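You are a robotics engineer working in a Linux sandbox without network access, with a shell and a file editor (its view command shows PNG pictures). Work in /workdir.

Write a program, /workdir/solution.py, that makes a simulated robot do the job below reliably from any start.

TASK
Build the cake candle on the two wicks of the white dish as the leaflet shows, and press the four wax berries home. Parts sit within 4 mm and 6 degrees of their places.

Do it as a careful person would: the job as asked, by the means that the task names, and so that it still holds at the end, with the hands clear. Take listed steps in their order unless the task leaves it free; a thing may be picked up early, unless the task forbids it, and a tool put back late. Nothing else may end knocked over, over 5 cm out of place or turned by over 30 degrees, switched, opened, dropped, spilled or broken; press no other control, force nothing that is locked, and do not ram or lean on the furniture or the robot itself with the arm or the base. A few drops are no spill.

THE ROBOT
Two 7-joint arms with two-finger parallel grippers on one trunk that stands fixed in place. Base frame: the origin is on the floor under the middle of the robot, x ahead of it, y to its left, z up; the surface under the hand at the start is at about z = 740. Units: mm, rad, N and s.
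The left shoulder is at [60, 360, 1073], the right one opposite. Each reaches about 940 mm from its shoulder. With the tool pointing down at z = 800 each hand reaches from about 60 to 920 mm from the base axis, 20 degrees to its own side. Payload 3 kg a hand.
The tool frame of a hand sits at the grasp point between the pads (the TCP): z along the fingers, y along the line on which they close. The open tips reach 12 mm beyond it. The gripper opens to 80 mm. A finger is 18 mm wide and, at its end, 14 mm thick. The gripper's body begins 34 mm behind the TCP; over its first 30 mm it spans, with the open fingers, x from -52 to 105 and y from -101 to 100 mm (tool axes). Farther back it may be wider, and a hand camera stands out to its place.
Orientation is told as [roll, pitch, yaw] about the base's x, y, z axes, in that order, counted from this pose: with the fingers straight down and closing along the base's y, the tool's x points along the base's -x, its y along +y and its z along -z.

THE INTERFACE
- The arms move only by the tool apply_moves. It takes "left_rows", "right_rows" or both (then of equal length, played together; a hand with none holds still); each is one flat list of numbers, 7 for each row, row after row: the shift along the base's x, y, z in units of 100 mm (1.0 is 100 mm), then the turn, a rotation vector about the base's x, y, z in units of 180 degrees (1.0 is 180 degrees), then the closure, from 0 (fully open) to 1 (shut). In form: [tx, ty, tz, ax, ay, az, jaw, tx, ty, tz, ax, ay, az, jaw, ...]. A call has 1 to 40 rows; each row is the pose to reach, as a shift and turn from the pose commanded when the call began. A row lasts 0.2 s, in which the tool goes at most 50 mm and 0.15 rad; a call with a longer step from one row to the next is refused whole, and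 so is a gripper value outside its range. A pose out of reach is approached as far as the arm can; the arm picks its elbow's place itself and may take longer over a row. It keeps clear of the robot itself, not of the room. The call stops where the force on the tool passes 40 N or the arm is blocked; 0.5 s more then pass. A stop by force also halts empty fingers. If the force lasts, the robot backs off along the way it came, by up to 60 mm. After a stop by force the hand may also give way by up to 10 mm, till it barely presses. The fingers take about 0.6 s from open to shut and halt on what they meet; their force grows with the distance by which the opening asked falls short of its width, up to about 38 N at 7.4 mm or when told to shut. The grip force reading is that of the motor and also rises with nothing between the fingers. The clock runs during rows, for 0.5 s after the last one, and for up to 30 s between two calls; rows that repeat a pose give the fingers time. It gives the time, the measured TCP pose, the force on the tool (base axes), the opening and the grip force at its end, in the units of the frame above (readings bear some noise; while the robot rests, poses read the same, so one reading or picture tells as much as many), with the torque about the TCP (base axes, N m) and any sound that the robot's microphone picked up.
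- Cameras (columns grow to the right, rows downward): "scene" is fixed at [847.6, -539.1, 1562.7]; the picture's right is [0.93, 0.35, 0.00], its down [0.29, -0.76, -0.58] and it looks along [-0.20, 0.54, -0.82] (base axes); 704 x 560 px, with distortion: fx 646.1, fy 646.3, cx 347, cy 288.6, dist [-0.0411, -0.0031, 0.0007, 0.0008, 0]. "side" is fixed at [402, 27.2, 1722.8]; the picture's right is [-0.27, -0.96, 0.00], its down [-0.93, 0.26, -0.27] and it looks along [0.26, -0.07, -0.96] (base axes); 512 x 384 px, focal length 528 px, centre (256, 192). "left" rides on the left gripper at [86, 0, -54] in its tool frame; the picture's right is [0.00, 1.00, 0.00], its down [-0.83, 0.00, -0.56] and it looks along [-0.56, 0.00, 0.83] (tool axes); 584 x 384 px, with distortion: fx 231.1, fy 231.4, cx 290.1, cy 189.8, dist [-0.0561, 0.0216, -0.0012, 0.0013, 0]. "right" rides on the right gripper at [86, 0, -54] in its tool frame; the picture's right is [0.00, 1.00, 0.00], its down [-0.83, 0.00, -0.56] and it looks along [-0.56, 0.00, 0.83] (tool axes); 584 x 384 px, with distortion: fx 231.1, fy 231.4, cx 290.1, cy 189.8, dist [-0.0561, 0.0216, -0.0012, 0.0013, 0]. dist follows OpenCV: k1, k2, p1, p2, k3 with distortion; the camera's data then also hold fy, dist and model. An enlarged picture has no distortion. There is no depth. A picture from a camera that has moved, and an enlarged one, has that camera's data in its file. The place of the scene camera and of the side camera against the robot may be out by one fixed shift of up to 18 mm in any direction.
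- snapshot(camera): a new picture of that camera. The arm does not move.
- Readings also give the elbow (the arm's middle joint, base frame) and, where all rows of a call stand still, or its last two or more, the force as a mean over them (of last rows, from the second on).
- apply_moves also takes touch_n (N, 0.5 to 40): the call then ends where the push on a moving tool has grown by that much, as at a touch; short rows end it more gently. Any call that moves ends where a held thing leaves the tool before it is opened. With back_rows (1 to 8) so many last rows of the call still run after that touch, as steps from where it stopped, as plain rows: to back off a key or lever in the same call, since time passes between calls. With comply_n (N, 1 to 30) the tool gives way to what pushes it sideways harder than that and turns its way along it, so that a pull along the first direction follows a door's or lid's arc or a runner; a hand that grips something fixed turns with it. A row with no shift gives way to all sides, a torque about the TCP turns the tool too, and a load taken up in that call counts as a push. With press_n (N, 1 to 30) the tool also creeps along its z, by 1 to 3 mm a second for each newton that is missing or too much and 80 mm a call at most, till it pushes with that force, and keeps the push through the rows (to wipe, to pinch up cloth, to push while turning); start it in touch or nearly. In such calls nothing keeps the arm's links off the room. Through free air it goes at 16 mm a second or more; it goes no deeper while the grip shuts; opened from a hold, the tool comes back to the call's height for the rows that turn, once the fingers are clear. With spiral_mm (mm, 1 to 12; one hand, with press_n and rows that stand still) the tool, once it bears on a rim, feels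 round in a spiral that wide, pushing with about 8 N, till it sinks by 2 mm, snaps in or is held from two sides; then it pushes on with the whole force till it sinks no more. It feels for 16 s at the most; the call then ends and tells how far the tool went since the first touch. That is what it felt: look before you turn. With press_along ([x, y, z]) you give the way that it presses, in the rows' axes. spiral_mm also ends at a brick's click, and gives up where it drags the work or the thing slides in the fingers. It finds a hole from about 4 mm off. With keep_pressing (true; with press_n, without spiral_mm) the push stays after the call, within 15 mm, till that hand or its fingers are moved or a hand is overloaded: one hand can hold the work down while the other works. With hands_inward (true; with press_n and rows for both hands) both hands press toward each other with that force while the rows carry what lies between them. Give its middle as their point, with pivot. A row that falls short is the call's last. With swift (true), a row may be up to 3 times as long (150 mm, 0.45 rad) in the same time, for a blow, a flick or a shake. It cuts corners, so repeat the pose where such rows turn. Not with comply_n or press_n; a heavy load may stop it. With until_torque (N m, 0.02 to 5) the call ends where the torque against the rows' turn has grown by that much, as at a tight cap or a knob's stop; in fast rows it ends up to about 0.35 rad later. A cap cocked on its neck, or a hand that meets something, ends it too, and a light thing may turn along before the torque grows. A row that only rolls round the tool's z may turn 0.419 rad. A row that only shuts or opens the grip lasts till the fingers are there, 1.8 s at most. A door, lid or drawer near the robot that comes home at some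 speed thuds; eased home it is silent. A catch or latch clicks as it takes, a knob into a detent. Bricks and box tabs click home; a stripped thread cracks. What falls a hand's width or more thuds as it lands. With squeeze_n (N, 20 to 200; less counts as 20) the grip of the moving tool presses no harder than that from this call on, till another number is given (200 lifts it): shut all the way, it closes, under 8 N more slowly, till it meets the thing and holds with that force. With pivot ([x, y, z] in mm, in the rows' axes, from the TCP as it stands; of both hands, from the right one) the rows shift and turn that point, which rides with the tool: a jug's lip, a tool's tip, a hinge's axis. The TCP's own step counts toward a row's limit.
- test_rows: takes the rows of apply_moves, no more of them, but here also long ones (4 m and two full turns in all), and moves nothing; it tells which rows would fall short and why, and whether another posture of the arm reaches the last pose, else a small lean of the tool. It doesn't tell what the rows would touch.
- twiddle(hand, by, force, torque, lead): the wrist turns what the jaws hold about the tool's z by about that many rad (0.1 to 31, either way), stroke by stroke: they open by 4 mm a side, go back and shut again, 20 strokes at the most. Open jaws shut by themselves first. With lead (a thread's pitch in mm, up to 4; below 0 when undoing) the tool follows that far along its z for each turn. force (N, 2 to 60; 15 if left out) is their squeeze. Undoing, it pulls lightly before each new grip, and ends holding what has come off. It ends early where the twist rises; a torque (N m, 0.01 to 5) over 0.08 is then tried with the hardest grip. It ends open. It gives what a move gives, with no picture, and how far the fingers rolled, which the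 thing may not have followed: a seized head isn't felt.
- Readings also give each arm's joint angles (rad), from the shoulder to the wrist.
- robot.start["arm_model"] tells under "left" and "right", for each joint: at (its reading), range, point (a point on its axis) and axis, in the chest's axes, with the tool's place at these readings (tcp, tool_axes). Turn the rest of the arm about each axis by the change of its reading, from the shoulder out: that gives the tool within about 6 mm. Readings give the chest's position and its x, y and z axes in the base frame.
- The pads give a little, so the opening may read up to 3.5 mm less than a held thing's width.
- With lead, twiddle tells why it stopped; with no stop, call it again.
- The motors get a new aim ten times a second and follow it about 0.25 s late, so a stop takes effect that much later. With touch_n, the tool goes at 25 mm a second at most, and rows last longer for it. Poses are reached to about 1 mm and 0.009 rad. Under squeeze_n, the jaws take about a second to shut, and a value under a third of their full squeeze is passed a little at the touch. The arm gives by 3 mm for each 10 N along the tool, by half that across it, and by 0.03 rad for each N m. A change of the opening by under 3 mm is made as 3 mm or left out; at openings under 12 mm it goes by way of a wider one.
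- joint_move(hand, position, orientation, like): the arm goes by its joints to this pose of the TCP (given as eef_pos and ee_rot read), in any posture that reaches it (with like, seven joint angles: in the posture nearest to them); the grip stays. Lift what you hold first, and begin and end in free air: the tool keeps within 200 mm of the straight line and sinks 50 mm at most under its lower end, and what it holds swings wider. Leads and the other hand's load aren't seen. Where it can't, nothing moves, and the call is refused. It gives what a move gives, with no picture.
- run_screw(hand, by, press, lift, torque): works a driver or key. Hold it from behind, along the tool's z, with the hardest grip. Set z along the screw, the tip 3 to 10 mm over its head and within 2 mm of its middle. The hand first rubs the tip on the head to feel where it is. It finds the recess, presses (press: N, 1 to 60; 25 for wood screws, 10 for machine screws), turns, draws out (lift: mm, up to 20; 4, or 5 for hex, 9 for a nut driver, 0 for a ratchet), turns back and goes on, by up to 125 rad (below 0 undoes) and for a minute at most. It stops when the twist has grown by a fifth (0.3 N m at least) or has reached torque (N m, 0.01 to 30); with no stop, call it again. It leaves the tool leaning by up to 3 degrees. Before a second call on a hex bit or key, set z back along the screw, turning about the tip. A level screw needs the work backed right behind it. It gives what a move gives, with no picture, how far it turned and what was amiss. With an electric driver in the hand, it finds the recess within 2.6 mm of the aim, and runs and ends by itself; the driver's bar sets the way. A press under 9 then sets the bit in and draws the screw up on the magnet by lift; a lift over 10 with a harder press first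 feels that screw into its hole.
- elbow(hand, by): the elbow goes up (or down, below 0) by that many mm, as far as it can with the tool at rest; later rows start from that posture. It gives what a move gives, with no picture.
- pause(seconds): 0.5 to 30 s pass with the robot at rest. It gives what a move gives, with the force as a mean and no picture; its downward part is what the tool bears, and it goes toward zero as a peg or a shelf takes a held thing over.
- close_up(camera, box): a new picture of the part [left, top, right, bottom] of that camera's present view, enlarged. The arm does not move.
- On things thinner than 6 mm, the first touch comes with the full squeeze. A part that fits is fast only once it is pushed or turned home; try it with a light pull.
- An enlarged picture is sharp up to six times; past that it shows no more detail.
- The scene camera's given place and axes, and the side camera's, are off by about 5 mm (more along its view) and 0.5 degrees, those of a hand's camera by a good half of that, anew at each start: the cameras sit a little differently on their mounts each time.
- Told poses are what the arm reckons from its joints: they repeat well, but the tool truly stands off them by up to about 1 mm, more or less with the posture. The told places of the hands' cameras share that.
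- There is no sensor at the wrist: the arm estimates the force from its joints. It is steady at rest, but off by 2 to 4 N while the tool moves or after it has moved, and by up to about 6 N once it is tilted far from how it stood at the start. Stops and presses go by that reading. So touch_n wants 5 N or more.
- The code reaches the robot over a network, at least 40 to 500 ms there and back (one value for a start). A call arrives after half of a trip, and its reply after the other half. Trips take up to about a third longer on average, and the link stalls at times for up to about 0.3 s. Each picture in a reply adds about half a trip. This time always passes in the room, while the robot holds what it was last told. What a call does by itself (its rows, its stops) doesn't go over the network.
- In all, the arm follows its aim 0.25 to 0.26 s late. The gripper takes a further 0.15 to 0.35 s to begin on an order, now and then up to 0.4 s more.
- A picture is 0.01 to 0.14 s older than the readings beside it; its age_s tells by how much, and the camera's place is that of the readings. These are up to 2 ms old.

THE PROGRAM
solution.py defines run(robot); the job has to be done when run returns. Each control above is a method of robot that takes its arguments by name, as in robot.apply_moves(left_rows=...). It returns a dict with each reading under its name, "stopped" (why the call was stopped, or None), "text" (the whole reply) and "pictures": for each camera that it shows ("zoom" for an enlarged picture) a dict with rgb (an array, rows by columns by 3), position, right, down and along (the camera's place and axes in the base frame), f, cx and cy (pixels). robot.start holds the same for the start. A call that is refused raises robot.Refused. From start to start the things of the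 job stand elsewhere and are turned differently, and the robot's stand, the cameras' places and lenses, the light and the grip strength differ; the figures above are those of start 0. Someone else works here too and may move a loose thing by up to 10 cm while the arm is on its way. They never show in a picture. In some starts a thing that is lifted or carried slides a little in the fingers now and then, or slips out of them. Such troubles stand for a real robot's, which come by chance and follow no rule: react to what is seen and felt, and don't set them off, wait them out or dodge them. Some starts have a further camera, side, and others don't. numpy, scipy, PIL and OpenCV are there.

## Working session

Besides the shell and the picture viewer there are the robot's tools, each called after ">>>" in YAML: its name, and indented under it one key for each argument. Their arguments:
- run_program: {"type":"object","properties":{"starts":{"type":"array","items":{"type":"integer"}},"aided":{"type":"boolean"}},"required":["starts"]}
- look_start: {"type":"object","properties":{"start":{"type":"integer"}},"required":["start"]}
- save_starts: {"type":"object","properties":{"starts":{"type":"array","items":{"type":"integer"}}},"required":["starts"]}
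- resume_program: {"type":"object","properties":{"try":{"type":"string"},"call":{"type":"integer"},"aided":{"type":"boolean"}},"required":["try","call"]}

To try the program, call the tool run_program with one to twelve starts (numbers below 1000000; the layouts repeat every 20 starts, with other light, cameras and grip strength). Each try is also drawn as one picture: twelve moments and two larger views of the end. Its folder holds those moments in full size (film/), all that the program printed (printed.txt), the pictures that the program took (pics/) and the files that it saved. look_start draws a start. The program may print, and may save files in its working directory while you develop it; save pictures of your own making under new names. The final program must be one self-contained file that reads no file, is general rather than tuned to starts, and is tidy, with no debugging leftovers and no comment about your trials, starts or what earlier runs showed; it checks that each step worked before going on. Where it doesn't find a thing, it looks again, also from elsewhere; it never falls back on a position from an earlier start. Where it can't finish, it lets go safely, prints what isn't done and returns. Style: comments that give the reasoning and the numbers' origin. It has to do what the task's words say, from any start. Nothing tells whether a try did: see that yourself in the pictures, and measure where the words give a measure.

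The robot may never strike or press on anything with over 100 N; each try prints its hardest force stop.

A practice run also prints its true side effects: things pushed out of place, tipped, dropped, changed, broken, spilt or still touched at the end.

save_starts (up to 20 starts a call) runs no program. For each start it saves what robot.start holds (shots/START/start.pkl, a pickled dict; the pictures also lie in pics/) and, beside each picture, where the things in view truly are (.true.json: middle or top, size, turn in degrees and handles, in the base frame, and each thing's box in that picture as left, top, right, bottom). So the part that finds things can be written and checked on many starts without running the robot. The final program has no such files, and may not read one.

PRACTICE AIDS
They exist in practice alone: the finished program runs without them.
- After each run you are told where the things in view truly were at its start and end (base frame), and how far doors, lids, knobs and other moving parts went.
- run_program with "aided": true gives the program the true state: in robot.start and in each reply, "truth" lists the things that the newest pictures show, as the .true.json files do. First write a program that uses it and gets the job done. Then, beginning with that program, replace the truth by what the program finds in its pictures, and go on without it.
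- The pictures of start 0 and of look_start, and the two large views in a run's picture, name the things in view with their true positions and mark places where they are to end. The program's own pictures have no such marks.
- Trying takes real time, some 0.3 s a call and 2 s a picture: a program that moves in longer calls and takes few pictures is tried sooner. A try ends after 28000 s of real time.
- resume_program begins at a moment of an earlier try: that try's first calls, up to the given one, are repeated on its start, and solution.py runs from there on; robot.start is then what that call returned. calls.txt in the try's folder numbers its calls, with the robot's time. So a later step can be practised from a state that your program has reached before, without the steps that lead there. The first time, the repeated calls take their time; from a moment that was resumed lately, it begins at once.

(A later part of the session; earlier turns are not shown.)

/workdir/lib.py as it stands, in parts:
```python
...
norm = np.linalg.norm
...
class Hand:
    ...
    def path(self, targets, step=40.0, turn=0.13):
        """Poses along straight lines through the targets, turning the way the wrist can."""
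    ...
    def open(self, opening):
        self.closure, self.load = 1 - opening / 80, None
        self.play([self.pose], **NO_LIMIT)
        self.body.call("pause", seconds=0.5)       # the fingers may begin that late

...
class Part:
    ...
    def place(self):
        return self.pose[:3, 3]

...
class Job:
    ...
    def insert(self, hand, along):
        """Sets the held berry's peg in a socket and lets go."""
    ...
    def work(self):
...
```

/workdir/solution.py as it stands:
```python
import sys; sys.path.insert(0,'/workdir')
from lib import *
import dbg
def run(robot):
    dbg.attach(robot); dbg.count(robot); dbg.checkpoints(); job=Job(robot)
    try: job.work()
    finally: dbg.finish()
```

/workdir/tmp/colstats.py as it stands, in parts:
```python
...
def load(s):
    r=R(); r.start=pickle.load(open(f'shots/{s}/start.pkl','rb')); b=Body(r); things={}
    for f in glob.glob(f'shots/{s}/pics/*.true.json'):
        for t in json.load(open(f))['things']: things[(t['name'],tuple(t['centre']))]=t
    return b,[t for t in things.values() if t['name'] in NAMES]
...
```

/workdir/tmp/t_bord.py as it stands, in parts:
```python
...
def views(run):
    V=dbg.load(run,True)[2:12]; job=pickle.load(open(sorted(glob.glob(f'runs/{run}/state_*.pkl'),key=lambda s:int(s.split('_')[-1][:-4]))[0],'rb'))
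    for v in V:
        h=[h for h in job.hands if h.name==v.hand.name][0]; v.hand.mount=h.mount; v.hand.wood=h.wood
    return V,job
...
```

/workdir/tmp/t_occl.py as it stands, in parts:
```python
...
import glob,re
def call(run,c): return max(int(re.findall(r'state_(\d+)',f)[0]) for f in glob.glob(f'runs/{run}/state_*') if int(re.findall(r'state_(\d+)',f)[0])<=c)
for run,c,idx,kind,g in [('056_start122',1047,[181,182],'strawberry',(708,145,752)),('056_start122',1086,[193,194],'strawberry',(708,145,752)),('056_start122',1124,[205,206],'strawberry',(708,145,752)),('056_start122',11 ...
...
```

>>> run_program:
  starts: [144,145,146,147,148,149,150,151,152,153,154,155]

```text
start 144: the program ran to its end; ended at 827 s after 621 calls; force stops 0; side effects: none; picture: runs/071_start144/film.png
truly, at the start (base frame, mm): wicked cake dish middle [647.0, -22.0, 787.0], turned -91.0 degrees; brown wax sponge middle [771.0, 161.0, 747.0], turned -90.0 degrees; wax cream layer middle [521.0, -149.0, 745.0], turned -8.0 degrees; pink wax sponge middle [543.0, -253.0, 747.0], turned -27.0 degrees; wax cream layer middle [548.0, 173.0, 745.0], turned -85.0 degrees; yellow wax sponge middle [465.0, -7.0, 747.0], turned -63.0 degrees; green wax icing middle [708.0, -201.0, 746.0], turned -177.0 degrees; wax strawberry middle [561.0, 59.0, 750.0], turned 103.0 degrees; wax blackberry middle [634.0, 103.0, 749.0], turned 118.0 degrees; wax blackberry middle [432.0, -127.0, 749.0], turned -75.0 degrees; wax strawberry middle [684.0, -139.0, 750.0], turned 4.0 degrees; red tape gun middle [604.0, 325.0, 769.0], turned 0.0 degrees; unwicked tin middle [620.0, -408.0, 753.0], turned -90.0 degrees; unwicked tin middle [712.0, -408.0, 753.0], turned -90.0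 degrees; berry block middle [740.0, -15.0, 748.0], turned -90.0 degrees; unwicked tin middle [620.0, -500.0, 753.0], turned -90.0 degrees
truly, at the end (base frame, mm): wicked cake dish middle [648.0, -22.0, 787.0], turned -91.0 degrees; brown wax sponge middle [648.0, -22.0, 756.0], turned -91.0 degrees; wax cream layer middle [648.0, -22.0, 768.0], turned 89.0 degrees; pink wax sponge middle [648.0, -22.0, 780.0], turned -90.0 degrees; wax cream layer middle [648.0, -23.0, 792.0], turned -90.0 degrees; yellow wax sponge middle [648.0, -22.0, 804.0], turned -91.0 degrees; green wax icing middle [648.0, -23.0, 816.0], turned -90.0 degrees; wax strawberry middle [648.0, -71.0, 829.0], turned 44.0 degrees; wax blackberry middle [648.0, -36.0, 827.0], turned 88.0 degrees; wax blackberry middle [648.0, -10.0, 827.0], turned -88.0 degrees; wax strawberry middle [648.0, 25.0, 829.0], turned -119.0 degrees; brown carton back bottom flap middle [486.0, 535.0, 750.0], turned to 0.0 degrees (shut 90.0, open 0.0); red tape gun middle [604.0, 325.0, 769.0], turned 0.0 degrees; unwicked tin middle [620.0, -408.0, 753.0], turned -90.0 degrees; brown carton back wall middle [570.0, 535.0, 750.0], turned to 178.0 degrees (shut 90.0, open 0.0); unwicked tin middle [620.0, -500.0, 753.0], turned -90.0 degrees
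truly, parts that move: brown carton right bottom flap turns from 90 (shut) to 0 (open) degrees: -0 at the start, -0 to -0 on the way, -0 at the end; brown carton back bottom flap turns from 90 (shut) to 0 (open) degrees: 0 at the start, 0 to 0 on the way, 0 at the end; brown carton right wall turns from 90 (shut) to 0 (open) degrees: 2 at the start, 2 to 2 on the way, 2 at the end; brown carton right top flap turns from 90 (shut) to 0 (open) degrees: -0 at the start, -0 to -0 on the way, -0 at the end; brown carton back wall turns from 90 (shut) to 0 (open) degrees: 178 at the start, 178 to 178 on the way, 178 at the end
The cake candle is built and its berries are home.

start 145: the program ran to its end; ended at 1146 s after 696 calls; force stops 0; side effects: none; picture: runs/071_start145/film.png
truly, at the start (base frame, mm): wicked cake dish middle [637.0, -58.0, 787.0], turned -94.0 degrees; brown wax sponge middle [661.0, 208.0, 747.0], turned 2.0 degrees; wax cream layer middle [510.0, -139.0, 745.0], turned 0.0 degrees; pink wax sponge middle [527.0, -216.0, 747.0], turned -5.0 degrees; wax cream layer middle [506.0, 184.0, 745.0], turned -162.0 degrees; yellow wax sponge middle [468.0, -39.0, 747.0], turned 142.0 degrees; green wax icing middle [782.0, -181.0, 746.0], turned 147.0 degrees; wax strawberry middle [444.0, 82.0, 750.0], turned -33.0 degrees; wax blackberry middle [821.0, 61.0, 749.0], turned 45.0 degrees; wax blackberry middle [711.0, 130.0, 749.0], turned 136.0 degrees; wax strawberry middle [621.0, 130.0, 750.0], turned 0.0 degrees; red tape gun middle [604.0, 325.0, 769.0], turned 0.0 degrees; unwicked tin middle [620.0, -408.0, 753.0], turned -90.0 degrees; brown carton right wall middle [570.0, 505.0, 744.0], turned to 2.0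 degrees (shut 90.0, open 0.0); unwicked tin middle [712.0, -408.0, 753.0], turned -90.0 degrees; brown carton right top flap middle [650.0, 505.0, 744.0], turned to -0.0 degrees (shut 90.0, open 0.0)
truly, at the end (base frame, mm): wicked cake dish middle [638.0, -58.0, 787.0], turned -94.0 degrees; brown wax sponge middle [637.0, -58.0, 756.0], turned -94.0 degrees; wax cream layer middle [638.0, -59.0, 768.0], turned -93.0 degrees; pink wax sponge middle [637.0, -58.0, 780.0], turned -94.0 degrees; wax cream layer middle [638.0, -58.0, 792.0], turned -94.0 degrees; yellow wax sponge middle [638.0, -57.0, 804.0], turned -94.0 degrees; green wax icing middle [638.0, -57.0, 816.0], turned 86.0 degrees; wax strawberry middle [641.0, -9.0, 829.0], turned 42.0 degrees; wax blackberry middle [639.0, -44.0, 827.0], turned 72.0 degrees; wax blackberry middle [637.0, -70.0, 827.0], turned 88.0 degrees; wax strawberry middle [635.0, -105.0, 829.0], turned 55.0 degrees; brown carton right bottom flap middle [490.0, 505.0, 744.0], turned to -0.0 degrees (shut 90.0, open 0.0); brown carton back bottom flap middle [486.0, 535.0, 750.0], turned to 0.0 degrees (shut 90.0, open 0.0); brown carton right wall middle [570.0, 505.0, 744.0], turned to 2.0 degrees (shut 90.0, open 0.0); unwicked tin middle [620.0, -408.0, 753.0], turned -90.0 degrees; red tape gun middle [604.0, 325.0, 769.0], turned 0.0 degrees
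truly, parts that move: brown carton right wall turns from 90 (shut) to 0 (open) degrees: 2 at the start, 2 to 2 on the way, 2 at the end; brown carton right top flap turns from 90 (shut) to 0 (open) degrees: -0 at the start, -0 to -0 on the way, -0 at the end; brown carton right bottom flap turns from 90 (shut) to 0 (open) degrees: -0 at the start, -0 to -0 on the way, -0 at the end; brown carton back bottom flap turns from 90 (shut) to 0 (open) degrees: 0 at the start, 0 to 0 on the way, 0 at the end; brown carton back wall turns from 90 (shut) to 0 (open) degrees: 178 at the start, 178 to 178 on the way, 178 at the end; brown carton back top flap turns from 90 (shut) to 0 (open) degrees: 0 at the start, 0 to 0 on the way, 0 at the end
Starting afresh: the left hand fell short by 124 mm and 1.29 rad (stopped in row 7 (left hand): the held thing left the tool; the commanded pose is now the measured one).
The cake candle is built and its berries are home.

start 146: the program ran to its end; ended at 1007 s after 758 calls; force stops 0; side effects: none; picture: runs/071_start146/film.png
truly, at the start (base frame, mm): wicked cake dish middle [610.0, 115.0, 787.0], turned -90.0 degrees; brown wax sponge middle [642.0, 257.0, 747.0], turned -2.0 degrees; wax cream layer middle [430.0, -45.0, 745.0], turned 102.0 degrees; pink wax sponge middle [456.0, -165.0, 747.0], turned -165.0 degrees; wax cream layer middle [469.0, 126.0, 745.0], turned -1.0 degrees; yellow wax sponge middle [478.0, 249.0, 747.0], turned -17.0 degrees; green wax icing middle [625.0, -186.0, 746.0], turned -86.0 degrees; wax strawberry middle [762.0, -50.0, 750.0], turned 58.0 degrees; wax blackberry middle [426.0, 64.0, 749.0], turned 128.0 degrees; wax blackberry middle [763.0, -138.0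, 749.0], turned 104.0 degrees; wax strawberry middle [542.0, -25.0, 750.0], turned -64.0 degrees; red tape gun middle [553.0, 376.0, 769.0], turned 0.0 degrees; brown carton right wall middle [520.0, 555.0, 744.0], turned to 2.0 degrees (shut 90.0, open 0.0); unwicked tin middle [570.0, -358.0, 753.0], turned -90.0 degrees; brown carton right top flap middle [600.0, 555.0, 744.0], turned to -0.0 degrees (shut 90.0, open 0.0); brown carton right bottom flap middle [440.0, 555.0, 744.0], turned to -0.0 degrees (shut 90.0, open 0.0)
truly, at the end (base frame, mm): wicked cake dish middle [611.0, 116.0, 787.0], turned -89.0 degrees; brown wax sponge middle [612.0, 116.0, 756.0], turned -89.0 degrees; wax cream layer middle [611.0, 116.0, 792.0], turned 90.0 degrees; pink wax sponge middle [611.0, 116.0, 780.0], turned 90.0 degrees; wax cream layer middle [611.0, 116.0, 768.0], turned 91.0 degrees; yellow wax sponge middle [611.0, 117.0, 804.0], turned 91.0 degrees; green wax icing middle [611.0, 116.0, 816.0], turned -89.0 degrees; wax strawberry middle [611.0, 164.0, 829.0], turned 76.0 degrees; wax blackberry middle [611.0, 103.0, 827.0], turned 91.0 degrees; wax blackberry middle [611.0, 129.0, 827.0], turned -88.0 degrees; wax strawberry middle [612.0, 68.0, 829.0], turned 61.0 degrees; red tape gun middle [553.0, 376.0, 769.0], turned 0.0 degrees; unwicked tin middle [570.0, -450.0, 753.0], turned -90.0 degrees; unwicked tin middle [570.0, -358.0, 753.0], turned -90.0 degrees; unwicked tin middle [662.0, -450.0, 753.0], turned -90.0 degrees; unwicked tin middle [662.0, -358.0, 753.0], turned -90.0 degrees
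truly, parts that move: brown carton right wall turns from 90 (shut) to 0 (open) degrees: 2 at the start, 2 to 2 on the way, 2 at the end; brown carton right top flap turns from 90 (shut) to 0 (open) degrees: -0 at the start, -0 to -0 on the way, -0 at the end; brown carton right bottom flap turns from 90 (shut) to 0 (open) degrees: -0 at the start, -0 to -0 on the way, -0 at the end; brown carton back wall turns from 90 (shut) to 0 (open) degrees: 178 at the start, 178 to 178 on the way, 178 at the end; brown carton back top flap turns from 90 (shut) to 0 (open) degrees: 0 at the start, 0 to 0 on the way, 0 at the end
The cake candle is built and its berries are home.

start 147: the program ran to its end; ended at 1069 s after 673 calls; force stops 0; side effects: none; picture: runs/071_start147/film.png
truly, at the start (base frame, mm): wicked cake dish middle [649.0, 135.0, 787.0], turned -85.0 degrees; brown wax sponge middle [748.0, 340.0, 747.0], turned 138.0 degrees; wax cream layer middle [509.0, 87.0, 745.0], turned 4.0 degrees; pink wax sponge middle [487.0, -20.0, 747.0], turned 157.0 degrees; wax cream layer middle [474.0, 309.0, 745.0], turned 60.0 degrees; yellow wax sponge middle [589.0, 316.0, 747.0], turned -78.0 degrees; green wax icing middle [763.0, -22.0, 746.0], turned 147.0 degrees; wax strawberry middle [796.0, 66.0, 750.0], turned -141.0 degrees; wax blackberry middle [465.0, 185.0, 749.0], turned 172.0 degrees; wax blackberry middle [644.0, -54.0, 749.0], turned -107.0 degrees; wax strawberry middle [765.0, 253.0, 750.0], turned -19.0 degrees; red tape gun middle [604.0, 475.0, 769.0], turned 0.0 degrees; unwicked tin middle [620.0, -258.0, 753.0], turned -90.0 degrees; berry block middle [740.0, 135.0, 748.0], turned -90.0 degrees; unwicked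 tin middle [712.0, -258.0, 753.0], turned -90.0 degrees; wick bar middle [817.0, -238.0, 745.0], turned 0.0 degrees
truly, at the end (base frame, mm): wicked cake dish middle [649.0, 135.0, 787.0], turned -85.0 degrees; brown wax sponge middle [649.0, 135.0, 756.0], turned 95.0 degrees; wax cream layer middle [649.0, 134.0, 768.0], turned -85.0 degrees; pink wax sponge middle [650.0, 135.0, 780.0], turned -85.0 degrees; wax cream layer middle [649.0, 134.0, 792.0], turned 95.0 degrees; yellow wax sponge middle [649.0, 134.0, 804.0], turned -85.0 degrees; green wax icing middle [648.0, 135.0, 816.0], turned -85.0 degrees; wax strawberry middle [653.0, 87.0, 829.0], turned 50.0 degrees; wax blackberry middle [647.0, 148.0, 827.0], turned 93.0 degrees; wax blackberry middle [649.0, 122.0, 827.0], turned -85.0 degrees; wax strawberry middle [644.0, 183.0, 829.0], turned 66.0 degrees; red tape gun middle [604.0, 475.0, 769.0], turned 0.0 degrees; unwicked tin middle [620.0, -350.0, 753.0], turned -90.0 degrees; unwicked tin middle [620.0, -258.0, 753.0], turned -90.0 degrees; unwicked tin middle [712.0, -350.0, 753.0], turned -90.0 degrees; brown carton right wall middle [570.0, 655.0, 744.0], turned to 2.0 degrees (shut 90.0, open 0.0)
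truly, parts that move: brown carton right bottom flap turns from 90 (shut) to 0 (open) degrees: -0 at the start, -0 to -0 on the way, -0 at the end; brown carton right wall turns from 90 (shut) to 0 (open) degrees: 2 at the start, 2 to 2 on the way, 2 at the end; brown carton back top flap turns from 90 (shut) to 0 (open) degrees: 0 at the start, 0 to 0 on the way, 0 at the end; brown carton back bottom flap turns from 90 (shut) to 0 (open) degrees: 0 at the start, 0 to 0 on the way, 0 at the end; brown carton back wall turns from 90 (shut) to 0 (open) degrees: 178 at the start, 178 to 178 on the way, 178 at the end
Starting afresh: the right hand has no free way.
The cake candle is built and its berries are home.

start 148: the program ran to its end; ended at 1215 s after 809 calls; force stops 0; side effects: none; picture: runs/071_start148/film.png
truly, at the start (base frame, mm): wicked cake dish middle [589.0, 65.0, 787.0], turned -87.0 degrees; brown wax sponge middle [601.0, 222.0, 747.0], turned 19.0 degrees; wax cream layer middle [447.0, -55.0, 745.0], turned -179.0 degrees; pink wax sponge middle [498.0, -174.0, 747.0], turned -84.0 degrees; wax cream layer middle [436.0, 137.0, 745.0], turned -129.0 degrees; yellow wax sponge middle [430.0, 248.0, 747.0], turned -7.0 degrees; green wax icing middle [673.0, -136.0, 746.0], turned 32.0 degrees; wax strawberry middle [444.0, 87.0, 750.0], turned -74.0 degrees; wax blackberry middle [731.0, -22.0, 749.0], turned -77.0 degrees; wax blackberry middle [704.0, 258.0, 749.0], turned 83.0 degrees; wax strawberry middle [499.0, 36.0, 750.0], turned -27.0 degrees; red tape gun middle [553.0, 376.0, 769.0], turned 0.0 degrees; unwicked tin middle [570.0, -358.0, 753.0], turned -90.0 degrees; unwicked tin middle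 [662.0, -358.0, 753.0], turned -90.0 degrees; berry block middle [690.0, 35.0, 748.0], turned -90.0 degrees; unwicked tin middle [570.0, -450.0, 753.0], turned -90.0 degrees
truly, at the end (base frame, mm): wicked cake dish middle [590.0, 65.0, 787.0], turned -86.0 degrees; brown wax sponge middle [589.0, 65.0, 756.0], turned -86.0 degrees; wax cream layer middle [591.0, 66.0, 792.0], turned 93.0 degrees; pink wax sponge middle [590.0, 65.0, 780.0], turned -87.0 degrees; wax cream layer middle [591.0, 64.0, 768.0], turned -87.0 degrees; yellow wax sponge middle [591.0, 65.0, 804.0], turned -87.0 degrees; green wax icing middle [590.0, 65.0, 816.0], turned 93.0 degrees; wax strawberry middle [587.0, 113.0, 829.0], turned -42.0 degrees; wax blackberry middle [591.0, 52.0, 827.0], turned -72.0 degrees; wax blackberry middle [589.0, 78.0, 827.0], turned 78.0 degrees; wax strawberry middle [593.0, 17.0, 829.0], turned -115.0 degrees; red tape gun middle [553.0, 376.0, 769.0], turned 0.0 degrees; unwicked tin middle [570.0, -450.0, 753.0], turned -90.0 degrees; unwicked tin middle [570.0, -358.0, 753.0], turned -90.0 degrees; brown carton right wall middle [520.0, 555.0, 744.0], turned to 2.0 degrees (shut 90.0, open 0.0); brown carton right bottom flap middle [440.0, 555.0, 744.0], turned to -0.0 degrees (shut 90.0, open 0.0)
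truly, parts that move: brown carton right wall turns from 90 (shut) to 0 (open) degrees: 2 at the start, 2 to 2 on the way, 2 at the end; brown carton right bottom flap turns from 90 (shut) to 0 (open) degrees: -0 at the start, -0 to -0 on the way, -0 at the end; brown carton right top flap turns from 90 (shut) to 0 (open) degrees: -0 at the start, -0 to -0 on the way, -0 at the end; brown carton back wall turns from 90 (shut) to 0 (open) degrees: 178 at the start, 178 to 178 on the way, 178 at the end; brown carton back top flap turns from 90 (shut) to 0 (open) degrees: 0 at the start, 0 to 0 on the way, 0 at the end
Starting afresh: the right hand fell short by 0 mm and 0.00 rad (stopped in row 15 (right hand): the held thing left the tool; the commanded pose is now the measured one).
The cake candle is built and its berries are home.

start 149: the program ran to its end; ended at 1120 s after 734 calls; force stops 0; side effects: none; picture: runs/071_start149/film.png
truly, at the start (base frame, mm): wicked cake dish middle [528.0, -181.0, 787.0], turned -89.0 degrees; brown wax sponge middle [669.0, 235.0, 747.0], turned 25.0 degrees; wax cream layer middle [508.0, 44.0, 745.0], turned -104.0 degrees; pink wax sponge middle [408.0, -193.0, 747.0], turned 85.0 degrees; wax cream layer middle [502.0, 188.0, 745.0], turned 7.0 degrees; yellow wax sponge middle [506.0, 266.0, 747.0], turned 0.0 degrees; green wax icing middle [638.0, -43.0, 746.0], turned 80.0 degrees; wax strawberry middle [704.0, -159.0, 750.0], turned -1.0 degrees; wax blackberry middle [810.0, 145.0, 749.0], turned -90.0 degrees; wax blackberry middle [802.0, -27.0, 749.0], turned -82.0 degrees; wax strawberry middle [739.0, -82.0, 750.0], turned -91.0 degrees; red tape gun middle [603.0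, 376.0, 769.0], turned 0.0 degrees; unwicked tin middle [620.0, -358.0, 753.0], turned -90.0 degrees; unwicked tin middle [712.0, -358.0, 753.0], turned -90.0 degrees; berry block middle [740.0, 35.0, 748.0], turned -90.0 degrees; unwicked tin middle [620.0, -450.0, 753.0], turned -90.0 degrees
truly, at the end (base frame, mm): wicked cake dish middle [528.0, -181.0, 787.0], turned -89.0 degrees; brown wax sponge middle [527.0, -181.0, 756.0], turned -89.0 degrees; wax cream layer middle [528.0, -180.0, 768.0], turned -89.0 degrees; pink wax sponge middle [528.0, -181.0, 780.0], turned 91.0 degrees; wax cream layer middle [529.0, -181.0, 792.0], turned 92.0 degrees; yellow wax sponge middle [528.0, -181.0, 804.0], turned 92.0 degrees; green wax icing middle [528.0, -182.0, 816.0], turned 91.0 degrees; wax strawberry middle [529.0, -230.0, 829.0], turned -132.0 degrees; wax blackberry middle [528.0, -169.0, 827.0], turned -73.0 degrees; wax blackberry middle [528.0, -195.0, 827.0], turned -73.0 degrees; wax strawberry middle [527.0, -134.0, 829.0], turned 62.0 degrees; red tape gun middle [603.0, 376.0, 769.0], turned 0.0 degrees; unwicked tin middle [620.0, -450.0, 753.0], turned -90.0 degrees; brown carton right bottom flap middle [490.0, 555.0, 744.0], turned to -0.0 degrees (shut 90.0, open 0.0); unwicked tin middle [620.0, -358.0, 753.0], turned -90.0 degrees; brown carton back bottom flap middle [486.0, 585.0, 750.0], turned to 0.0 degrees (shut 90.0, open 0.0)
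truly, parts that move: brown carton right bottom flap turns from 90 (shut) to 0 (open) degrees: -0 at the start, -0 to -0 on the way, -0 at the end; brown carton back bottom flap turns from 90 (shut) to 0 (open) degrees: 0 at the start, 0 to 0 on the way, 0 at the end; brown carton right wall turns from 90 (shut) to 0 (open) degrees: 2 at the start, 2 to 2 on the way, 2 at the end; brown carton right top flap turns from 90 (shut) to 0 (open) degrees: -0 at the start, -0 to -0 on the way, -0 at the end; brown carton back wall turns from 90 (shut) to 0 (open) degrees: 178 at the start, 178 to 178 on the way, 178 at the end
Starting afresh: the brown is not where it was.
The cake candle is built and its berries are home.

start 150: the program ran to its end; ended at 1563 s after 990 calls; force stops 0; side effects: cc berry1 on the floor; picture: runs/071_start150/film.png
truly, at the start (base frame, mm): wicked cake dish middle [599.0, 48.0, 787.0], turned -89.0 degrees; brown wax sponge middle [653.0, 251.0, 747.0], turned 21.0 degrees; wax cream layer middle [469.0, -6.0, 745.0], turned 167.0 degrees; pink wax sponge middle [453.0, -112.0, 747.0], turned -8.0 degrees; wax cream layer middle [392.0, 258.0, 745.0], turned -87.0 degrees; yellow wax sponge middle [454.0, 107.0, 747.0], turned -42.0 degrees; green wax icing middle [613.0, -148.0, 746.0], turned 112.0 degrees; wax strawberry middle [760.0, 137.0, 750.0], turned 62.0 degrees; wax blackberry middle [471.0, 275.0, 749.0], turned -74.0 degrees; wax blackberry middle [735.0, -101.0, 749.0], turned -159.0 degrees; wax strawberry middle [514.0, 278.0, 750.0], turned -159.0 degrees; red tape gun middle [553.0, 426.0, 769.0], turned 0.0 degrees; unwicked tin middle [662.0, -308.0, 753.0], turned -90.0 degrees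; unwicked tin middle [570.0, -308.0, 753.0], turned -90.0 degrees; wick bar middle [767.0, -288.0, 745.0], turned 0.0 degrees; wick bar middle [767.0, -336.0, 745.0], turned 0.0 degrees
truly, at the end (base frame, mm): wicked cake dish middle [600.0, 48.0, 787.0], turned -89.0 degrees; brown wax sponge middle [599.0, 49.0, 756.0], turned -89.0 degrees; wax cream layer middle [600.0, 48.0, 768.0], turned -90.0 degrees; pink wax sponge middle [599.0, 49.0, 780.0], turned 90.0 degrees; wax cream layer middle [600.0, 48.0, 792.0], turned -90.0 degrees; yellow wax sponge middle [599.0, 49.0, 804.0], turned -90.0 degrees; green wax icing middle [600.0, 48.0, 816.0], turned 91.0 degrees; wax strawberry middle [600.0, 0.0, 829.0], turned -117.0 degrees; wax blackberry middle [323.0, 314.0, 9.0], turned -131.0 degrees; wax blackberry middle [600.0, 35.0, 827.0], turned -88.0 degrees; wax strawberry middle [600.0, 96.0, 829.0], turned -117.0 degrees; red tape gun middle [553.0, 426.0, 769.0], turned 0.0 degrees; unwicked tin middle [570.0, -400.0, 753.0], turned -90.0 degrees; unwicked tin middle [570.0, -308.0, 753.0], turned -90.0 degrees; unwicked tin middle [662.0, -400.0, 753.0], turned -90.0 degrees; unwicked tin middle [662.0, -308.0, 753.0], turned -90.0 degrees
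truly, parts that move: brown carton right wall turns from 90 (shut) to 0 (open) degrees: 2 at the start, 2 to 2 on the way, 2 at the end; brown carton back wall turns from 90 (shut) to 0 (open) degrees: 178 at the start, 178 to 178 on the way, 178 at the end; brown carton back bottom flap turns from 90 (shut) to 0 (open) degrees: 0 at the start, 0 to 0 on the way, 0 at the end; brown carton right bottom flap turns from 90 (shut) to 0 (open) degrees: -0 at the start, -0 to -0 on the way, -0 at the end; brown carton back top flap turns from 90 (shut) to 0 (open) degrees: 0 at the start, 0 to 0 on the way, 0 at the end; brown carton right top flap turns from 90 (shut) to 0 (open) degrees: -0 at the start, -0 to -0 on the way, -0 at the end
Starting afresh: the left hand fell short by 0 mm and 0.00 rad (stopped in row 3 (left hand): the held thing left the tool; the commanded pose is now the measured one).
Starting afresh: the left hand fell short by 6 mm and 0.01 rad (stopped in row 8 (left hand): the held thing left the tool; the commanded pose is now the measured one).
Starting afresh: no blackberry shows.
Starting afresh: no blackberry shows.
Starting afresh: no blackberry shows.
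Starting afresh: no blackberry shows.
Starting afresh: no blackberry shows.
Starting afresh: no blackberry shows.
Starting afresh: no blackberry shows.
Starting afresh: the right hand fell short by 0 mm and 0.00 rad (stopped in row 3 (right hand): the held thing left the tool; the commanded pose is now the measured one).
Not done: a blackberry.

start 151: the program ran to its end; ended at 991 s after 643 calls; force stops 0; side effects: none; picture: runs/071_start151/film.png
truly, at the start (base frame, mm): wicked cake dish middle [602.0, -98.0, 787.0], turned -94.0 degrees; brown wax sponge middle [701.0, 109.0, 747.0], turned -123.0 degrees; wax cream layer middle [448.0, -189.0, 745.0], turned 1.0 degrees; pink wax sponge middle [476.0, -267.0, 747.0], turned 4.0 degrees; wax cream layer middle [474.0, 51.0, 745.0], turned 0.0 degrees; yellow wax sponge middle [473.0, 140.0, 747.0], turned 4.0 degrees; green wax icing middle [687.0, -290.0, 746.0], turned 121.0 degrees; wax strawberry middle [499.0, -106.0, 750.0], turned 88.0 degrees; wax blackberry middle [599.0, 60.0, 749.0], turned 100.0 degrees; wax blackberry middle [743.0, -52.0, 749.0], turned 43.0 degrees; wax strawberry middle [498.0, -3.0, 750.0], turned 85.0 degrees; red tape gun middle [553.0, 276.0, 769.0], turned 0.0 degrees; berry block middle [690.0, -65.0, 748.0], turned -90.0 degrees; unwicked tin middle [570.0, -458.0, 753.0], turned -90.0 degrees; unwicked tin middle [662.0, -458.0, 753.0], turned -90.0 degrees; unwicked tin middle [570.0, -550.0, 753.0], turned -90.0 degrees
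truly, at the end (base frame, mm): wicked cake dish middle [602.0, -98.0, 787.0], turned -94.0 degrees; brown wax sponge middle [602.0, -98.0, 756.0], turned -94.0 degrees; wax cream layer middle [602.0, -98.0, 768.0], turned -93.0 degrees; pink wax sponge middle [602.0, -99.0, 780.0], turned -93.0 degrees; wax cream layer middle [603.0, -98.0, 792.0], turned 86.0 degrees; yellow wax sponge middle [602.0, -98.0, 804.0], turned 86.0 degrees; green wax icing middle [602.0, -98.0, 816.0], turned 86.0 degrees; wax strawberry middle [599.0, -146.0, 829.0], turned -138.0 degrees; wax blackberry middle [603.0, -85.0, 827.0], turned 89.0 degrees; wax blackberry middle [601.0, -111.0, 827.0], turned 72.0 degrees; wax strawberry middle [606.0, -50.0, 829.0], turned 68.0 degrees; brown carton back wall middle [520.0, 485.0, 750.0], turned to 178.0 degrees (shut 90.0, open 0.0); brown carton back bottom flap middle [436.0, 485.0, 750.0], turned to 0.0 degrees (shut 90.0, open 0.0); unwicked tin middle [570.0, -458.0, 753.0], turned -90.0 degrees; red tape gun middle [553.0, 276.0, 769.0], turned 0.0 degrees; brown carton back top flap middle [604.0, 485.0, 750.0], turned to 0.0 degrees (shut 90.0, open 0.0)
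truly, parts that move: brown carton back wall turns from 90 (shut) to 0 (open) degrees: 178 at the start, 178 to 178 on the way, 178 at the end; brown carton back bottom flap turns from 90 (shut) to 0 (open) degrees: 0 at the start, 0 to 0 on the way, 0 at the end; brown carton right wall turns from 90 (shut) to 0 (open) degrees: 2 at the start, 2 to 2 on the way, 2 at the end; brown carton right bottom flap turns from 90 (shut) to 0 (open) degrees: -0 at the start, -0 to -0 on the way, -0 at the end; brown carton back top flap turns from 90 (shut) to 0 (open) degrees: 0 at the start, 0 to 0 on the way, 0 at the end; brown carton right top flap turns from 90 (shut) to 0 (open) degrees: -0 at the start, -0 to -0 on the way, -0 at the end
Starting afresh: the brown is not where it was.
The cake candle is built and its berries are home.

start 152: the program ran to its end; ended at 1022 s after 718 calls; force stops 0; side effects: none; picture: runs/071_start152/film.png
truly, at the start (base frame, mm): wicked cake dish middle [699.0, 55.0, 787.0], turned -81.0 degrees; brown wax sponge middle [750.0, 212.0, 747.0], turned -1.0 degrees; wax cream layer middle [536.0, -63.0, 745.0], turned -40.0 degrees; pink wax sponge middle [470.0, -211.0, 747.0], turned -137.0 degrees; wax cream layer middle [531.0, 118.0, 745.0], turned 1.0 degrees; yellow wax sponge middle [547.0, 234.0, 747.0], turned 1.0 degrees; green wax icing middle [830.0, -136.0, 746.0], turned 46.0 degrees; wax strawberry middle [872.0, 192.0, 750.0], turned -3.0 degrees; wax blackberry middle [729.0, 278.0, 749.0], turned 7.0 degrees; wax blackberry middle [579.0, 45.0, 749.0], turned -5.0 degrees; wax strawberry middle [853.0, 69.0, 750.0], turned 9.0 degrees; red tape gun middle [654.0, 375.0, 769.0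], turned 0.0 degrees; unwicked tin middle [670.0, -358.0, 753.0], turned -90.0 degrees; berry block middle [790.0, 35.0, 748.0], turned -90.0 degrees; brown carton right wall middle [620.0, 555.0, 744.0], turned to 2.0 degrees (shut 90.0, open 0.0); brown carton right top flap middle [700.0, 555.0, 744.0], turned to -0.0 degrees (shut 90.0, open 0.0)
truly, at the end (base frame, mm): wicked cake dish middle [699.0, 55.0, 787.0], turned -81.0 degrees; brown wax sponge middle [699.0, 55.0, 756.0], turned -81.0 degrees; wax cream layer middle [700.0, 54.0, 792.0], turned 98.0 degrees; pink wax sponge middle [699.0, 55.0, 780.0], turned -81.0 degrees; wax cream layer middle [700.0, 55.0, 768.0], turned 98.0 degrees; yellow wax sponge middle [700.0, 55.0, 804.0], turned -81.0 degrees; green wax icing middle [700.0, 56.0, 816.0], turned 98.0 degrees; wax strawberry middle [693.0, 103.0, 829.0], turned 58.0 degrees; wax blackberry middle [698.0, 68.0, 827.0], turned 115.0 degrees; wax blackberry middle [702.0, 43.0, 827.0], turned 105.0 degrees; wax strawberry middle [707.0, 8.0, 829.0], turned 23.0 degrees; red tape gun middle [654.0, 375.0, 769.0], turned 0.0 degrees; brown carton back bottom flap middle [536.0, 585.0, 750.0], turned to 0.0 degrees (shut 90.0, open 0.0); unwicked tin middle [670.0, -450.0, 753.0], turned -90.0 degrees; unwicked tin middle [670.0, -358.0, 753.0], turned -90.0 degrees; brown carton back wall middle [620.0, 585.0, 750.0], turned to 178.0 degrees (shut 90.0, open 0.0)
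truly, parts that move: brown carton right wall turns from 90 (shut) to 0 (open) degrees: 2 at the start, 2 to 2 on the way, 2 at the end; brown carton right top flap turns from 90 (shut) to 0 (open) degrees: -0 at the start, -0 to -0 on the way, -0 at the end; brown carton right bottom flap turns from 90 (shut) to 0 (open) degrees: -0 at the start, -0 to -0 on the way, -0 at the end; brown carton back bottom flap turns from 90 (shut) to 0 (open) degrees: 0 at the start, 0 to 0 on the way, 0 at the end; brown carton back wall turns from 90 (shut) to 0 (open) degrees: 178 at the start, 178 to 178 on the way, 178 at the end; brown carton back top flap turns from 90 (shut) to 0 (open) degrees: 0 at the start, 0 to 0 on the way, 0 at the end
Starting afresh: the brown is not where it was.
The cake candle is built and its berries are home.

start 153: the program ran to its end; ended at 785 s after 571 calls; force stops 0; side effects: none; picture: runs/071_start153/film.png
truly, at the start (base frame, mm): wicked cake dish middle [595.0, 47.0, 787.0], turned -90.0 degrees; brown wax sponge middle [679.0, 202.0, 747.0], turned -8.0 degrees; wax cream layer middle [438.0, -96.0, 745.0], turned 0.0 degrees; pink wax sponge middle [559.0, -213.0, 747.0], turned -47.0 degrees; wax cream layer middle [428.0, 61.0, 745.0], turned 29.0 degrees; yellow wax sponge middle [502.0, 221.0, 747.0], turned -92.0 degrees; green wax icing middle [693.0, -128.0, 746.0], turned 49.0 degrees; wax strawberry middle [552.0, -95.0, 750.0], turned -88.0 degrees; wax blackberry middle [388.0, -28.0, 749.0], turned -73.0 degrees; wax blackberry middle [493.0, -27.0, 749.0], turned 76.0 degrees; wax strawberry middle [727.0, 277.0, 750.0], turned 29.0 degrees; unwicked tin middle [662.0, -358.0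, 753.0], turned -90.0 degrees; unwicked tin middle [570.0, -358.0, 753.0], turned -90.0 degrees; red tape gun middle [553.0, 376.0, 769.0], turned 0.0 degrees; wick bar middle [767.0, -338.0, 745.0], turned 0.0 degrees; wick bar middle [767.0, -386.0, 745.0], turned 0.0 degrees
truly, at the end (base frame, mm): wicked cake dish middle [594.0, 47.0, 787.0], turned -90.0 degrees; brown wax sponge middle [594.0, 46.0, 756.0], turned 90.0 degrees; wax cream layer middle [595.0, 46.0, 792.0], turned -89.0 degrees; pink wax sponge middle [594.0, 47.0, 780.0], turned 90.0 degrees; wax cream layer middle [595.0, 46.0, 768.0], turned 90.0 degrees; yellow wax sponge middle [595.0, 47.0, 804.0], turned -90.0 degrees; green wax icing middle [594.0, 48.0, 816.0], turned 90.0 degrees; wax strawberry middle [594.0, 0.0, 829.0], turned 45.0 degrees; wax blackberry middle [594.0, 61.0, 827.0], turned -93.0 degrees; wax blackberry middle [594.0, 35.0, 827.0], turned 90.0 degrees; wax strawberry middle [595.0, 96.0, 829.0], turned 61.0 degrees; red tape gun middle [553.0, 376.0, 769.0], turned 0.0 degrees; unwicked tin middle [570.0, -450.0, 753.0], turned -90.0 degrees; unwicked tin middle [570.0, -358.0, 753.0], turned -90.0 degrees; brown carton right wall middle [520.0, 555.0, 744.0], turned to 2.0 degrees (shut 90.0, open 0.0); brown carton right bottom flap middle [440.0, 555.0, 744.0], turned to -0.0 degrees (shut 90.0, open 0.0)
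truly, parts that move: brown carton right wall turns from 90 (shut) to 0 (open) degrees: 2 at the start, 2 to 2 on the way, 2 at the end; brown carton right bottom flap turns from 90 (shut) to 0 (open) degrees: -0 at the start, -0 to -0 on the way, -0 at the end; brown carton right top flap turns from 90 (shut) to 0 (open) degrees: -0 at the start, -0 to -0 on the way, -0 at the end; brown carton back wall turns from 90 (shut) to 0 (open) degrees: 178 at the start, 178 to 178 on the way, 178 at the end; brown carton back bottom flap turns from 90 (shut) to 0 (open) degrees: 0 at the start, 0 to 0 on the way, 0 at the end
The cake candle is built and its berries are home.

start 154: the program ran to its end; ended at 1220 s after 864 calls; force stops 0; side effects: none; picture: runs/071_start154/film.png
truly, at the start (base frame, mm): wicked cake dish middle [635.0, 35.0, 787.0], turned -90.0 degrees; brown wax sponge middle [693.0, 227.0, 747.0], turned 153.0 degrees; wax cream layer middle [762.0, -189.0, 745.0], turned -136.0 degrees; pink wax sponge middle [566.0, -127.0, 747.0], turned 101.0 degrees; wax cream layer middle [537.0, 163.0, 745.0], turned -1.0 degrees; yellow wax sponge middle [530.0, 253.0, 747.0], turned -15.0 degrees; green wax icing middle [498.0, 18.0, 746.0], turned 162.0 degrees; wax strawberry middle [548.0, 94.0, 750.0], turned -143.0 degrees; wax blackberry middle [742.0, -89.0, 749.0], turned -29.0 degrees; wax blackberry middle [833.0, -99.0, 749.0], turned -127.0 degrees; wax strawberry middle [790.0, 45.0, 750.0], turned 7.0 degrees; unwicked tin middle [620.0, -358.0, 753.0], turned -90.0 degrees; red tape gun middle [603.0, 376.0, 769.0], turned 0.0 degrees; unwicked tin middle [712.0, -358.0, 753.0], turned -90.0 degrees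; unwicked tin middle [620.0, -450.0, 753.0], turned -90.0 degrees; unwicked tin middle [712.0, -450.0, 753.0], turned -90.0 degrees
truly, at the end (base frame, mm): wicked cake dish middle [635.0, 34.0, 787.0], turned -90.0 degrees; brown wax sponge middle [635.0, 34.0, 756.0], turned 91.0 degrees; wax cream layer middle [636.0, 34.0, 792.0], turned -90.0 degrees; pink wax sponge middle [635.0, 35.0, 780.0], turned 90.0 degrees; wax cream layer middle [635.0, 34.0, 768.0], turned 90.0 degrees; yellow wax sponge middle [635.0, 34.0, 804.0], turned -90.0 degrees; green wax icing middle [635.0, 35.0, 816.0], turned -91.0 degrees; wax strawberry middle [634.0, -13.0, 829.0], turned -136.0 degrees; wax blackberry middle [635.0, 22.0, 827.0], turned -77.0 degrees; wax blackberry middle [635.0, 48.0, 827.0], turned 75.0 degrees; wax strawberry middle [636.0, 83.0, 829.0], turned 74.0 degrees; red tape gun middle [603.0, 376.0, 769.0], turned 0.0 degrees; unwicked tin middle [620.0, -450.0, 753.0], turned -90.0 degrees; brown carton right bottom flap middle [490.0, 555.0, 744.0], turned to -0.0 degrees (shut 90.0, open 0.0); unwicked tin middle [620.0, -358.0, 753.0], turned -90.0 degrees; brown carton back bottom flap middle [486.0, 585.0, 750.0], turned to 0.0 degrees (shut 90.0, open 0.0)
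truly, parts that move: brown carton right bottom flap turns from 90 (shut) to 0 (open) degrees: -0 at the start, -0 to -0 on the way, -0 at the end; brown carton back bottom flap turns from 90 (shut) to 0 (open) degrees: 0 at the start, 0 to 0 on the way, 0 at the end; brown carton right wall turns from 90 (shut) to 0 (open) degrees: 2 at the start, 2 to 2 on the way, 2 at the end
Starting afresh: there is no room to take the blackberry.
The cake candle is built and its berries are home.

start 155: the program ran to its end; ended at 1258 s after 698 calls; force stops 0; side effects: none; picture: runs/071_start155/film.png
truly, at the start (base frame, mm): wicked cake dish middle [560.0, -33.0, 787.0], turned 121.0 degrees; brown wax sponge middle [608.0, 121.0, 747.0], turned 2.0 degrees; wax cream layer middle [464.0, -174.0, 745.0], turned 1.0 degrees; pink wax sponge middle [462.0, -261.0, 747.0], turned 0.0 degrees; wax cream layer middle [411.0, 0.0, 745.0], turned -74.0 degrees; yellow wax sponge middle [450.0, 130.0, 747.0], turned 16.0 degrees; green wax icing middle [593.0, -234.0, 746.0], turned -83.0 degrees; wax strawberry middle [422.0, -117.0, 750.0], turned -50.0 degrees; wax blackberry middle [696.0, -254.0, 749.0], turned -14.0 degrees; wax blackberry middle [675.0, -195.0, 749.0], turned 72.0 degrees; wax strawberry middle [720.0, 146.0, 750.0], turned 40.0 degrees; red tape gun middle [553.0, 276.0, 769.0], turned 0.0 degrees; cake candle leaflet middle [880.0, -19.0, 873.0], turned -85.0 degrees; berry block middle [690.0, -65.0, 748.0], turned -90.0 degrees; unwicked tin middle [570.0, -458.0, 753.0], turned -90.0 degrees; unwicked tin middle [662.0, -458.0, 753.0], turned -90.0 degrees
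truly, at the end (base frame, mm): wicked cake dish middle [560.0, -33.0, 787.0], turned 121.0 degrees; brown wax sponge middle [559.0, -33.0, 756.0], turned -59.0 degrees; wax cream layer middle [560.0, -34.0, 792.0], turned -58.0 degrees; pink wax sponge middle [560.0, -34.0, 780.0], turned -58.0 degrees; wax cream layer middle [559.0, -32.0, 768.0], turned -59.0 degrees; yellow wax sponge middle [560.0, -33.0, 804.0], turned 122.0 degrees; green wax icing middle [560.0, -33.0, 816.0], turned -58.0 degrees; wax strawberry middle [585.0, -74.0, 829.0], turned 76.0 degrees; wax blackberry middle [553.0, -22.0, 827.0], turned -43.0 degrees; wax blackberry middle [567.0, -44.0, 827.0], turned -59.0 degrees; wax strawberry middle [534.0, 7.0, 829.0], turned 74.0 degrees; brown carton back wall middle [520.0, 485.0, 750.0], turned to 178.0 degrees (shut 90.0, open 0.0); brown carton back bottom flap middle [436.0, 485.0, 750.0], turned to 0.0 degrees (shut 90.0, open 0.0); brown carton right bottom flap middle [440.0, 455.0, 744.0], turned to -0.0 degrees (shut 90.0, open 0.0); brown carton right wall middle [520.0, 455.0, 744.0], turned to 2.0 degrees (shut 90.0, open 0.0); unwicked tin middle [570.0, -458.0, 753.0], turned -90.0 degrees
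truly, parts that move: brown carton back wall turns from 90 (shut) to 0 (open) degrees: 178 at the start, 178 to 178 on the way, 178 at the end; brown carton back bottom flap turns from 90 (shut) to 0 (open) degrees: 0 at the start, 0 to 0 on the way, 0 at the end; brown carton right bottom flap turns from 90 (shut) to 0 (open) degrees: -0 at the start, -0 to -0 on the way, -0 at the end; brown carton right wall turns from 90 (shut) to 0 (open) degrees: 2 at the start, 2 to 2 on the way, 2 at the end; brown carton back top flap turns from 90 (shut) to 0 (open) degrees: 0 at the start, 0 to 0 on the way, 0 at the end; brown carton right top flap turns from 90 (shut) to 0 (open) degrees: -0 at the start, -0 to -0 on the way, -0 at the end
Starting afresh: the pink is not where it was.
Starting afresh: the left hand fell short by 1 mm and 0.01 rad (stopped in row 3 (left hand): the held thing left the tool; the commanded pose is now the measured one).
The cake candle is built and its berries are home.
```

```bash
cd /workdir; grep -v -E 'slab|leaflet| layer ' runs/071_start150/notes.txt | grep -B14 -A3 -m3 TROUBLE | cut -c1-230 | tail -48; echo; grep -B8 -A1 TROUBLE runs/071_start147/notes.txt | cut -c1-330; echo; grep -B8 -A1 TROUBLE runs/071_start154/notes.txt | cut -c1-330
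```

```text
11 c26 face brown 0.00
11 c26 >> add_layer
12 c31 measure brown [653.1 251.0 740.0] [0.55 0.00] 0.00 1.00
12 c31 grasp left 0.54 False [653.1 251.0 754.5] [0.00 0.00 0.00] [27.3 2.48]
12 c40 shut 49.9 32.4
12 c41 STOP stopped in row 3 (left hand): the held thing left the tool; the commanded pose is now the measured one [652.4 250.9 778.9] [480.5 -419.7 1050.6]
12 c41 TROUBLE the left hand fell short by 0 mm and 0.00 rad (stopped in row 3 (left hand): the held thing left the tool; the commanded pose is now the measured one)
22 c70 face brown 0.00
22 c70 >> add_layer
23 c75 measure brown [654.1 248.3 739.9] [0.18 0.00] 0.00 1.00
--
54 c318 press 10 [601.1 34.9 854.9] [-1.20 -0.40 10.2]
54 c319 press 12 [601.2 35.0 854.9] [-1.50 -0.60 12.0]
54 c320 press 14 [601.3 35.1 854.8] [-1.90 -0.70 13.7]
54 c321 SOUND [heard: snap]
54 c321 press 16 [601.3 34.7 853.9] [-3.50 -1.50 16.1]
54 c323 >> add_berry 13.0 blackberry
54 c324 CANNOT right hand would fall short: row 2, 3 (row 2: the arm would meet the other arm; short by 6.0 mm and 0.017 rad; another posture of the arm reaches the last pose)
54 c325 CANNOT right hand would fall short: row 2 (row 2: the arm would meet the other arm; short by 6.0 mm and 0.017 rad; another posture of the arm reaches the last pose)
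54 c326 CANNOT right hand would fall short: row 4 (row 4: the arm would meet the other arm; short by 6.0 mm and 0.052 rad; another posture of the arm reaches the last pose)
56 c338 measure blackberry [469.7 278.3 751.7] [2.51 0.02] 87.3 0.91
56 c338 grasp left 4.75 False [469.5 278.1 756.2] [0.00 0.00 0.00] [7.60 4.17]
56 c342 shut 19.7 17.7
56 c346 STOP stopped in row 8 (left hand): the held thing left the tool; the commanded pose is now the measured one [436.0 6.10 879.5] [480.1 -420.0 1050.2]
56 c346 SOUND [heard: thud]
56 c346 TROUBLE the left hand fell short by 6 mm and 0.01 rad (stopped in row 8 (left hand): the held thing left the tool; the commanded pose is now the measured one)
56 c347 SOUND [heard: thud]
66 c375 >> add_berry 13.0 blackberry
66 c375 TROUBLE no blackberry shows
84 c419 >> add_berry 13.0 blackberry
84 c419 TROUBLE no blackberry shows
102 c463 >> add_berry 13.0 blackberry

21 c140 CANNOT right hand would fall short: row 1, 2, 3 (row 1: the arm would meet the other arm; short by 17.0 mm and 0.0 rad; another posture of the arm reaches the last pose)
21 c141 CANNOT right hand would fall short: row 2, 3, 4 (row 2: the arm would meet the other arm; short by 76.0 mm and 0.0 rad; another posture of the arm reaches the last pose)
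21 c142 CANNOT right hand would fall short: row 1, 2, 3 (row 1: the arm would meet the other arm; short by 17.0 mm and 0.0 rad; another posture of the arm reaches the last pose)
21 c143 CANNOT right hand would fall short: row 2, 3, 4 (row 2: the arm would meet the other arm; short by 76.0 mm and 0.0 rad; another posture of the arm reaches the last pose)
21 c144 CANNOT right hand would fall short: row 1, 2, 3 (row 1: the arm would meet the other arm; short by 17.0 mm and 0.0 rad; another posture of the arm reaches the last pose)
21 c145 CANNOT right hand would fall short: row 2, 3, 4 (row 2: the arm would meet the other arm; short by 76.0 mm and 0.0 rad; another posture of the arm reaches the last pose)
21 c146 CANNOT right hand would fall short: row 1, 2, 3 (row 1: the arm would meet the other arm; short by 17.0 mm and 0.0 rad; another posture of the arm reaches the last pose)
21 c147 CANNOT right hand would fall short: row 2, 3, 4 (row 2: the arm would meet the other arm; short by 76.0 mm and 0.0 rad; another posture of the arm reaches the last pose)
21 c147 TROUBLE the right hand has no free way
21 c164 untwist right [0.08 -0.36 -0.21 2.50 -0.08 0.99 -0.07] None

67 c455 press 8 [634.2 22.9 854.8] [-0.70 0.30 8.20]
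67 c456 press 10 [634.3 23.0 854.7] [-1.10 0.00 9.70]
67 c457 press 12 [634.7 23.3 854.7] [-1.20 -0.60 11.5]
67 c458 SOUND [heard: snap]
67 c458 press 14 [634.7 22.7 853.9] [-2.40 -2.00 13.9]
67 c460 >> add_berry 13.0 blackberry
67 c461 CANNOT right hand would fall short: row 3, 4, 5, 6, 7 (row 3: the arm is stretched; short by 12.0 mm and 0.157 rad; another posture of the arm reaches the last pose)
67 c462 CANNOT right hand would fall short: row 3, 4, 5, 6, 7 (row 3: the arm is stretched; short by 12.0 mm and 0.157 rad; another posture of the arm reaches the last pose)
67 c462 TROUBLE there is no room to take the blackberry
77 c489 leaflet 822.0 0.06 126.0
```

```bash
cd /workdir; cat > tmp/slips.py <<'E'
import glob,re,pickle,sys,os; sys.path.insert(0,'/workdir')
from lib import *
import lib
for f in sorted(glob.glob('runs/*/notes.txt')):
    run=f.split('/')[1]
    if int(run[:3])<30: continue
    src=open(f.replace('notes.txt','solution.py')).read()
    if 'job.work()' not in src or 'restore' in src or len(src)>400: continue
    L=open(f).read().split('\n'); step=''; kind=''
    for i,l in enumerate(L):
        if '>>' in l: step=l.split('>>')[1].strip()
        if ' measure ' in l: kind=l.split()[3]
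        if 'STOP' in l and 'left the tool' in l:
            c=int(l.split()[1][1:]); P=re.findall(r'\[([^\]]*)\]',l); side=0 if '(left' in l else 1
            p=np.array(P[side].split(),float)
            out=''
            if 'berry' in kind:
                st=sorted(int(re.findall(r'state_(\d+)',s)[0]) for s in glob.glob(f'runs/{run}/state_*.pkl'))
                st=[s for s in st if s>c]
                try:
                    job=pickle.load(open(f'runs/{run}/state_{st[0]}.pkl','rb'))
                    out=[(q.place[:2].round().tolist(), int(norm(q.place[:2]-p[:2]))) for q in job.scene.loose if q.kind==kind], 'near',round(job.scene.borders.near)
                except Exception as e: out=type(e).__name__
                print(run,c,kind,step,p.round(),out)
            else: print(run,c,kind,step,p.round())
E
timeout 500 python tmp/slips.py
```

```text
047_start105 55 brown thread right [635. 199. 871.]
047_start113 96 pink thread left [ 559. -212.  880.]
047_start98 147 cream thread left [547.   4. 880.]
051_start114 230 green thread left [637.  35. 864.]
051_start114 622 blackberry add_berry -13.0 blackberry [465.   0. 842.] ([([833.0, -99.0], 381), ([465.0, 2.0], 1)], 'near', 396)
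051_start114 2654 strawberry add_berry -48.0 strawberry [ 510. -136.  864.] ([([480.0, 149.0], 285), ([523.0, -68.0], 69)], 'near', 399)
051_start98 96 pink add_layer [ 460. -207.  780.]
059_start134 207 cream thread right [ 762. -189.  880.]
059_start135 67 cream thread left [550. -31. 920.]
059_start138 93 pink thread left [ 462. -207.  880.]
059_start141 118 cream add_layer [ 557. -185.  780.]
067_start142 163 green thread left [653.  81. 880.]
067_start278 154 cream thread left [466. -95. 881.]
067_start310 69 cream thread right [468.  -5. 880.]
067_start312 72 cream thread right [694.  58. 881.]
071_start145 571 strawberry stand_up left [483.  25. 888.] ([([473.0, 25.0], 10)], 'near', 399)
071_start148 668 strawberry insert right 48.0 [ 480. -119.  885.] ([([485.0, -124.0], 6)], 'near', 348)
071_start149 415 blackberry add_berry 13.0 blackberry [805. 146. 756.] ([], 'near', 396)
071_start150 41 brown add_layer [652. 251. 779.]
071_start150 346 blackberry add_berry 13.0 blackberry [436.   6. 880.] ([], 'near', 348)
071_start150 714 strawberry add_berry -48.0 strawberry [440.   0. 781.] ([([513.0, 279.0], 288), ([438.0, -4.0], 4)], 'near', 348)
071_start155 161 cream thread left [ 464. -174.  881.]
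```

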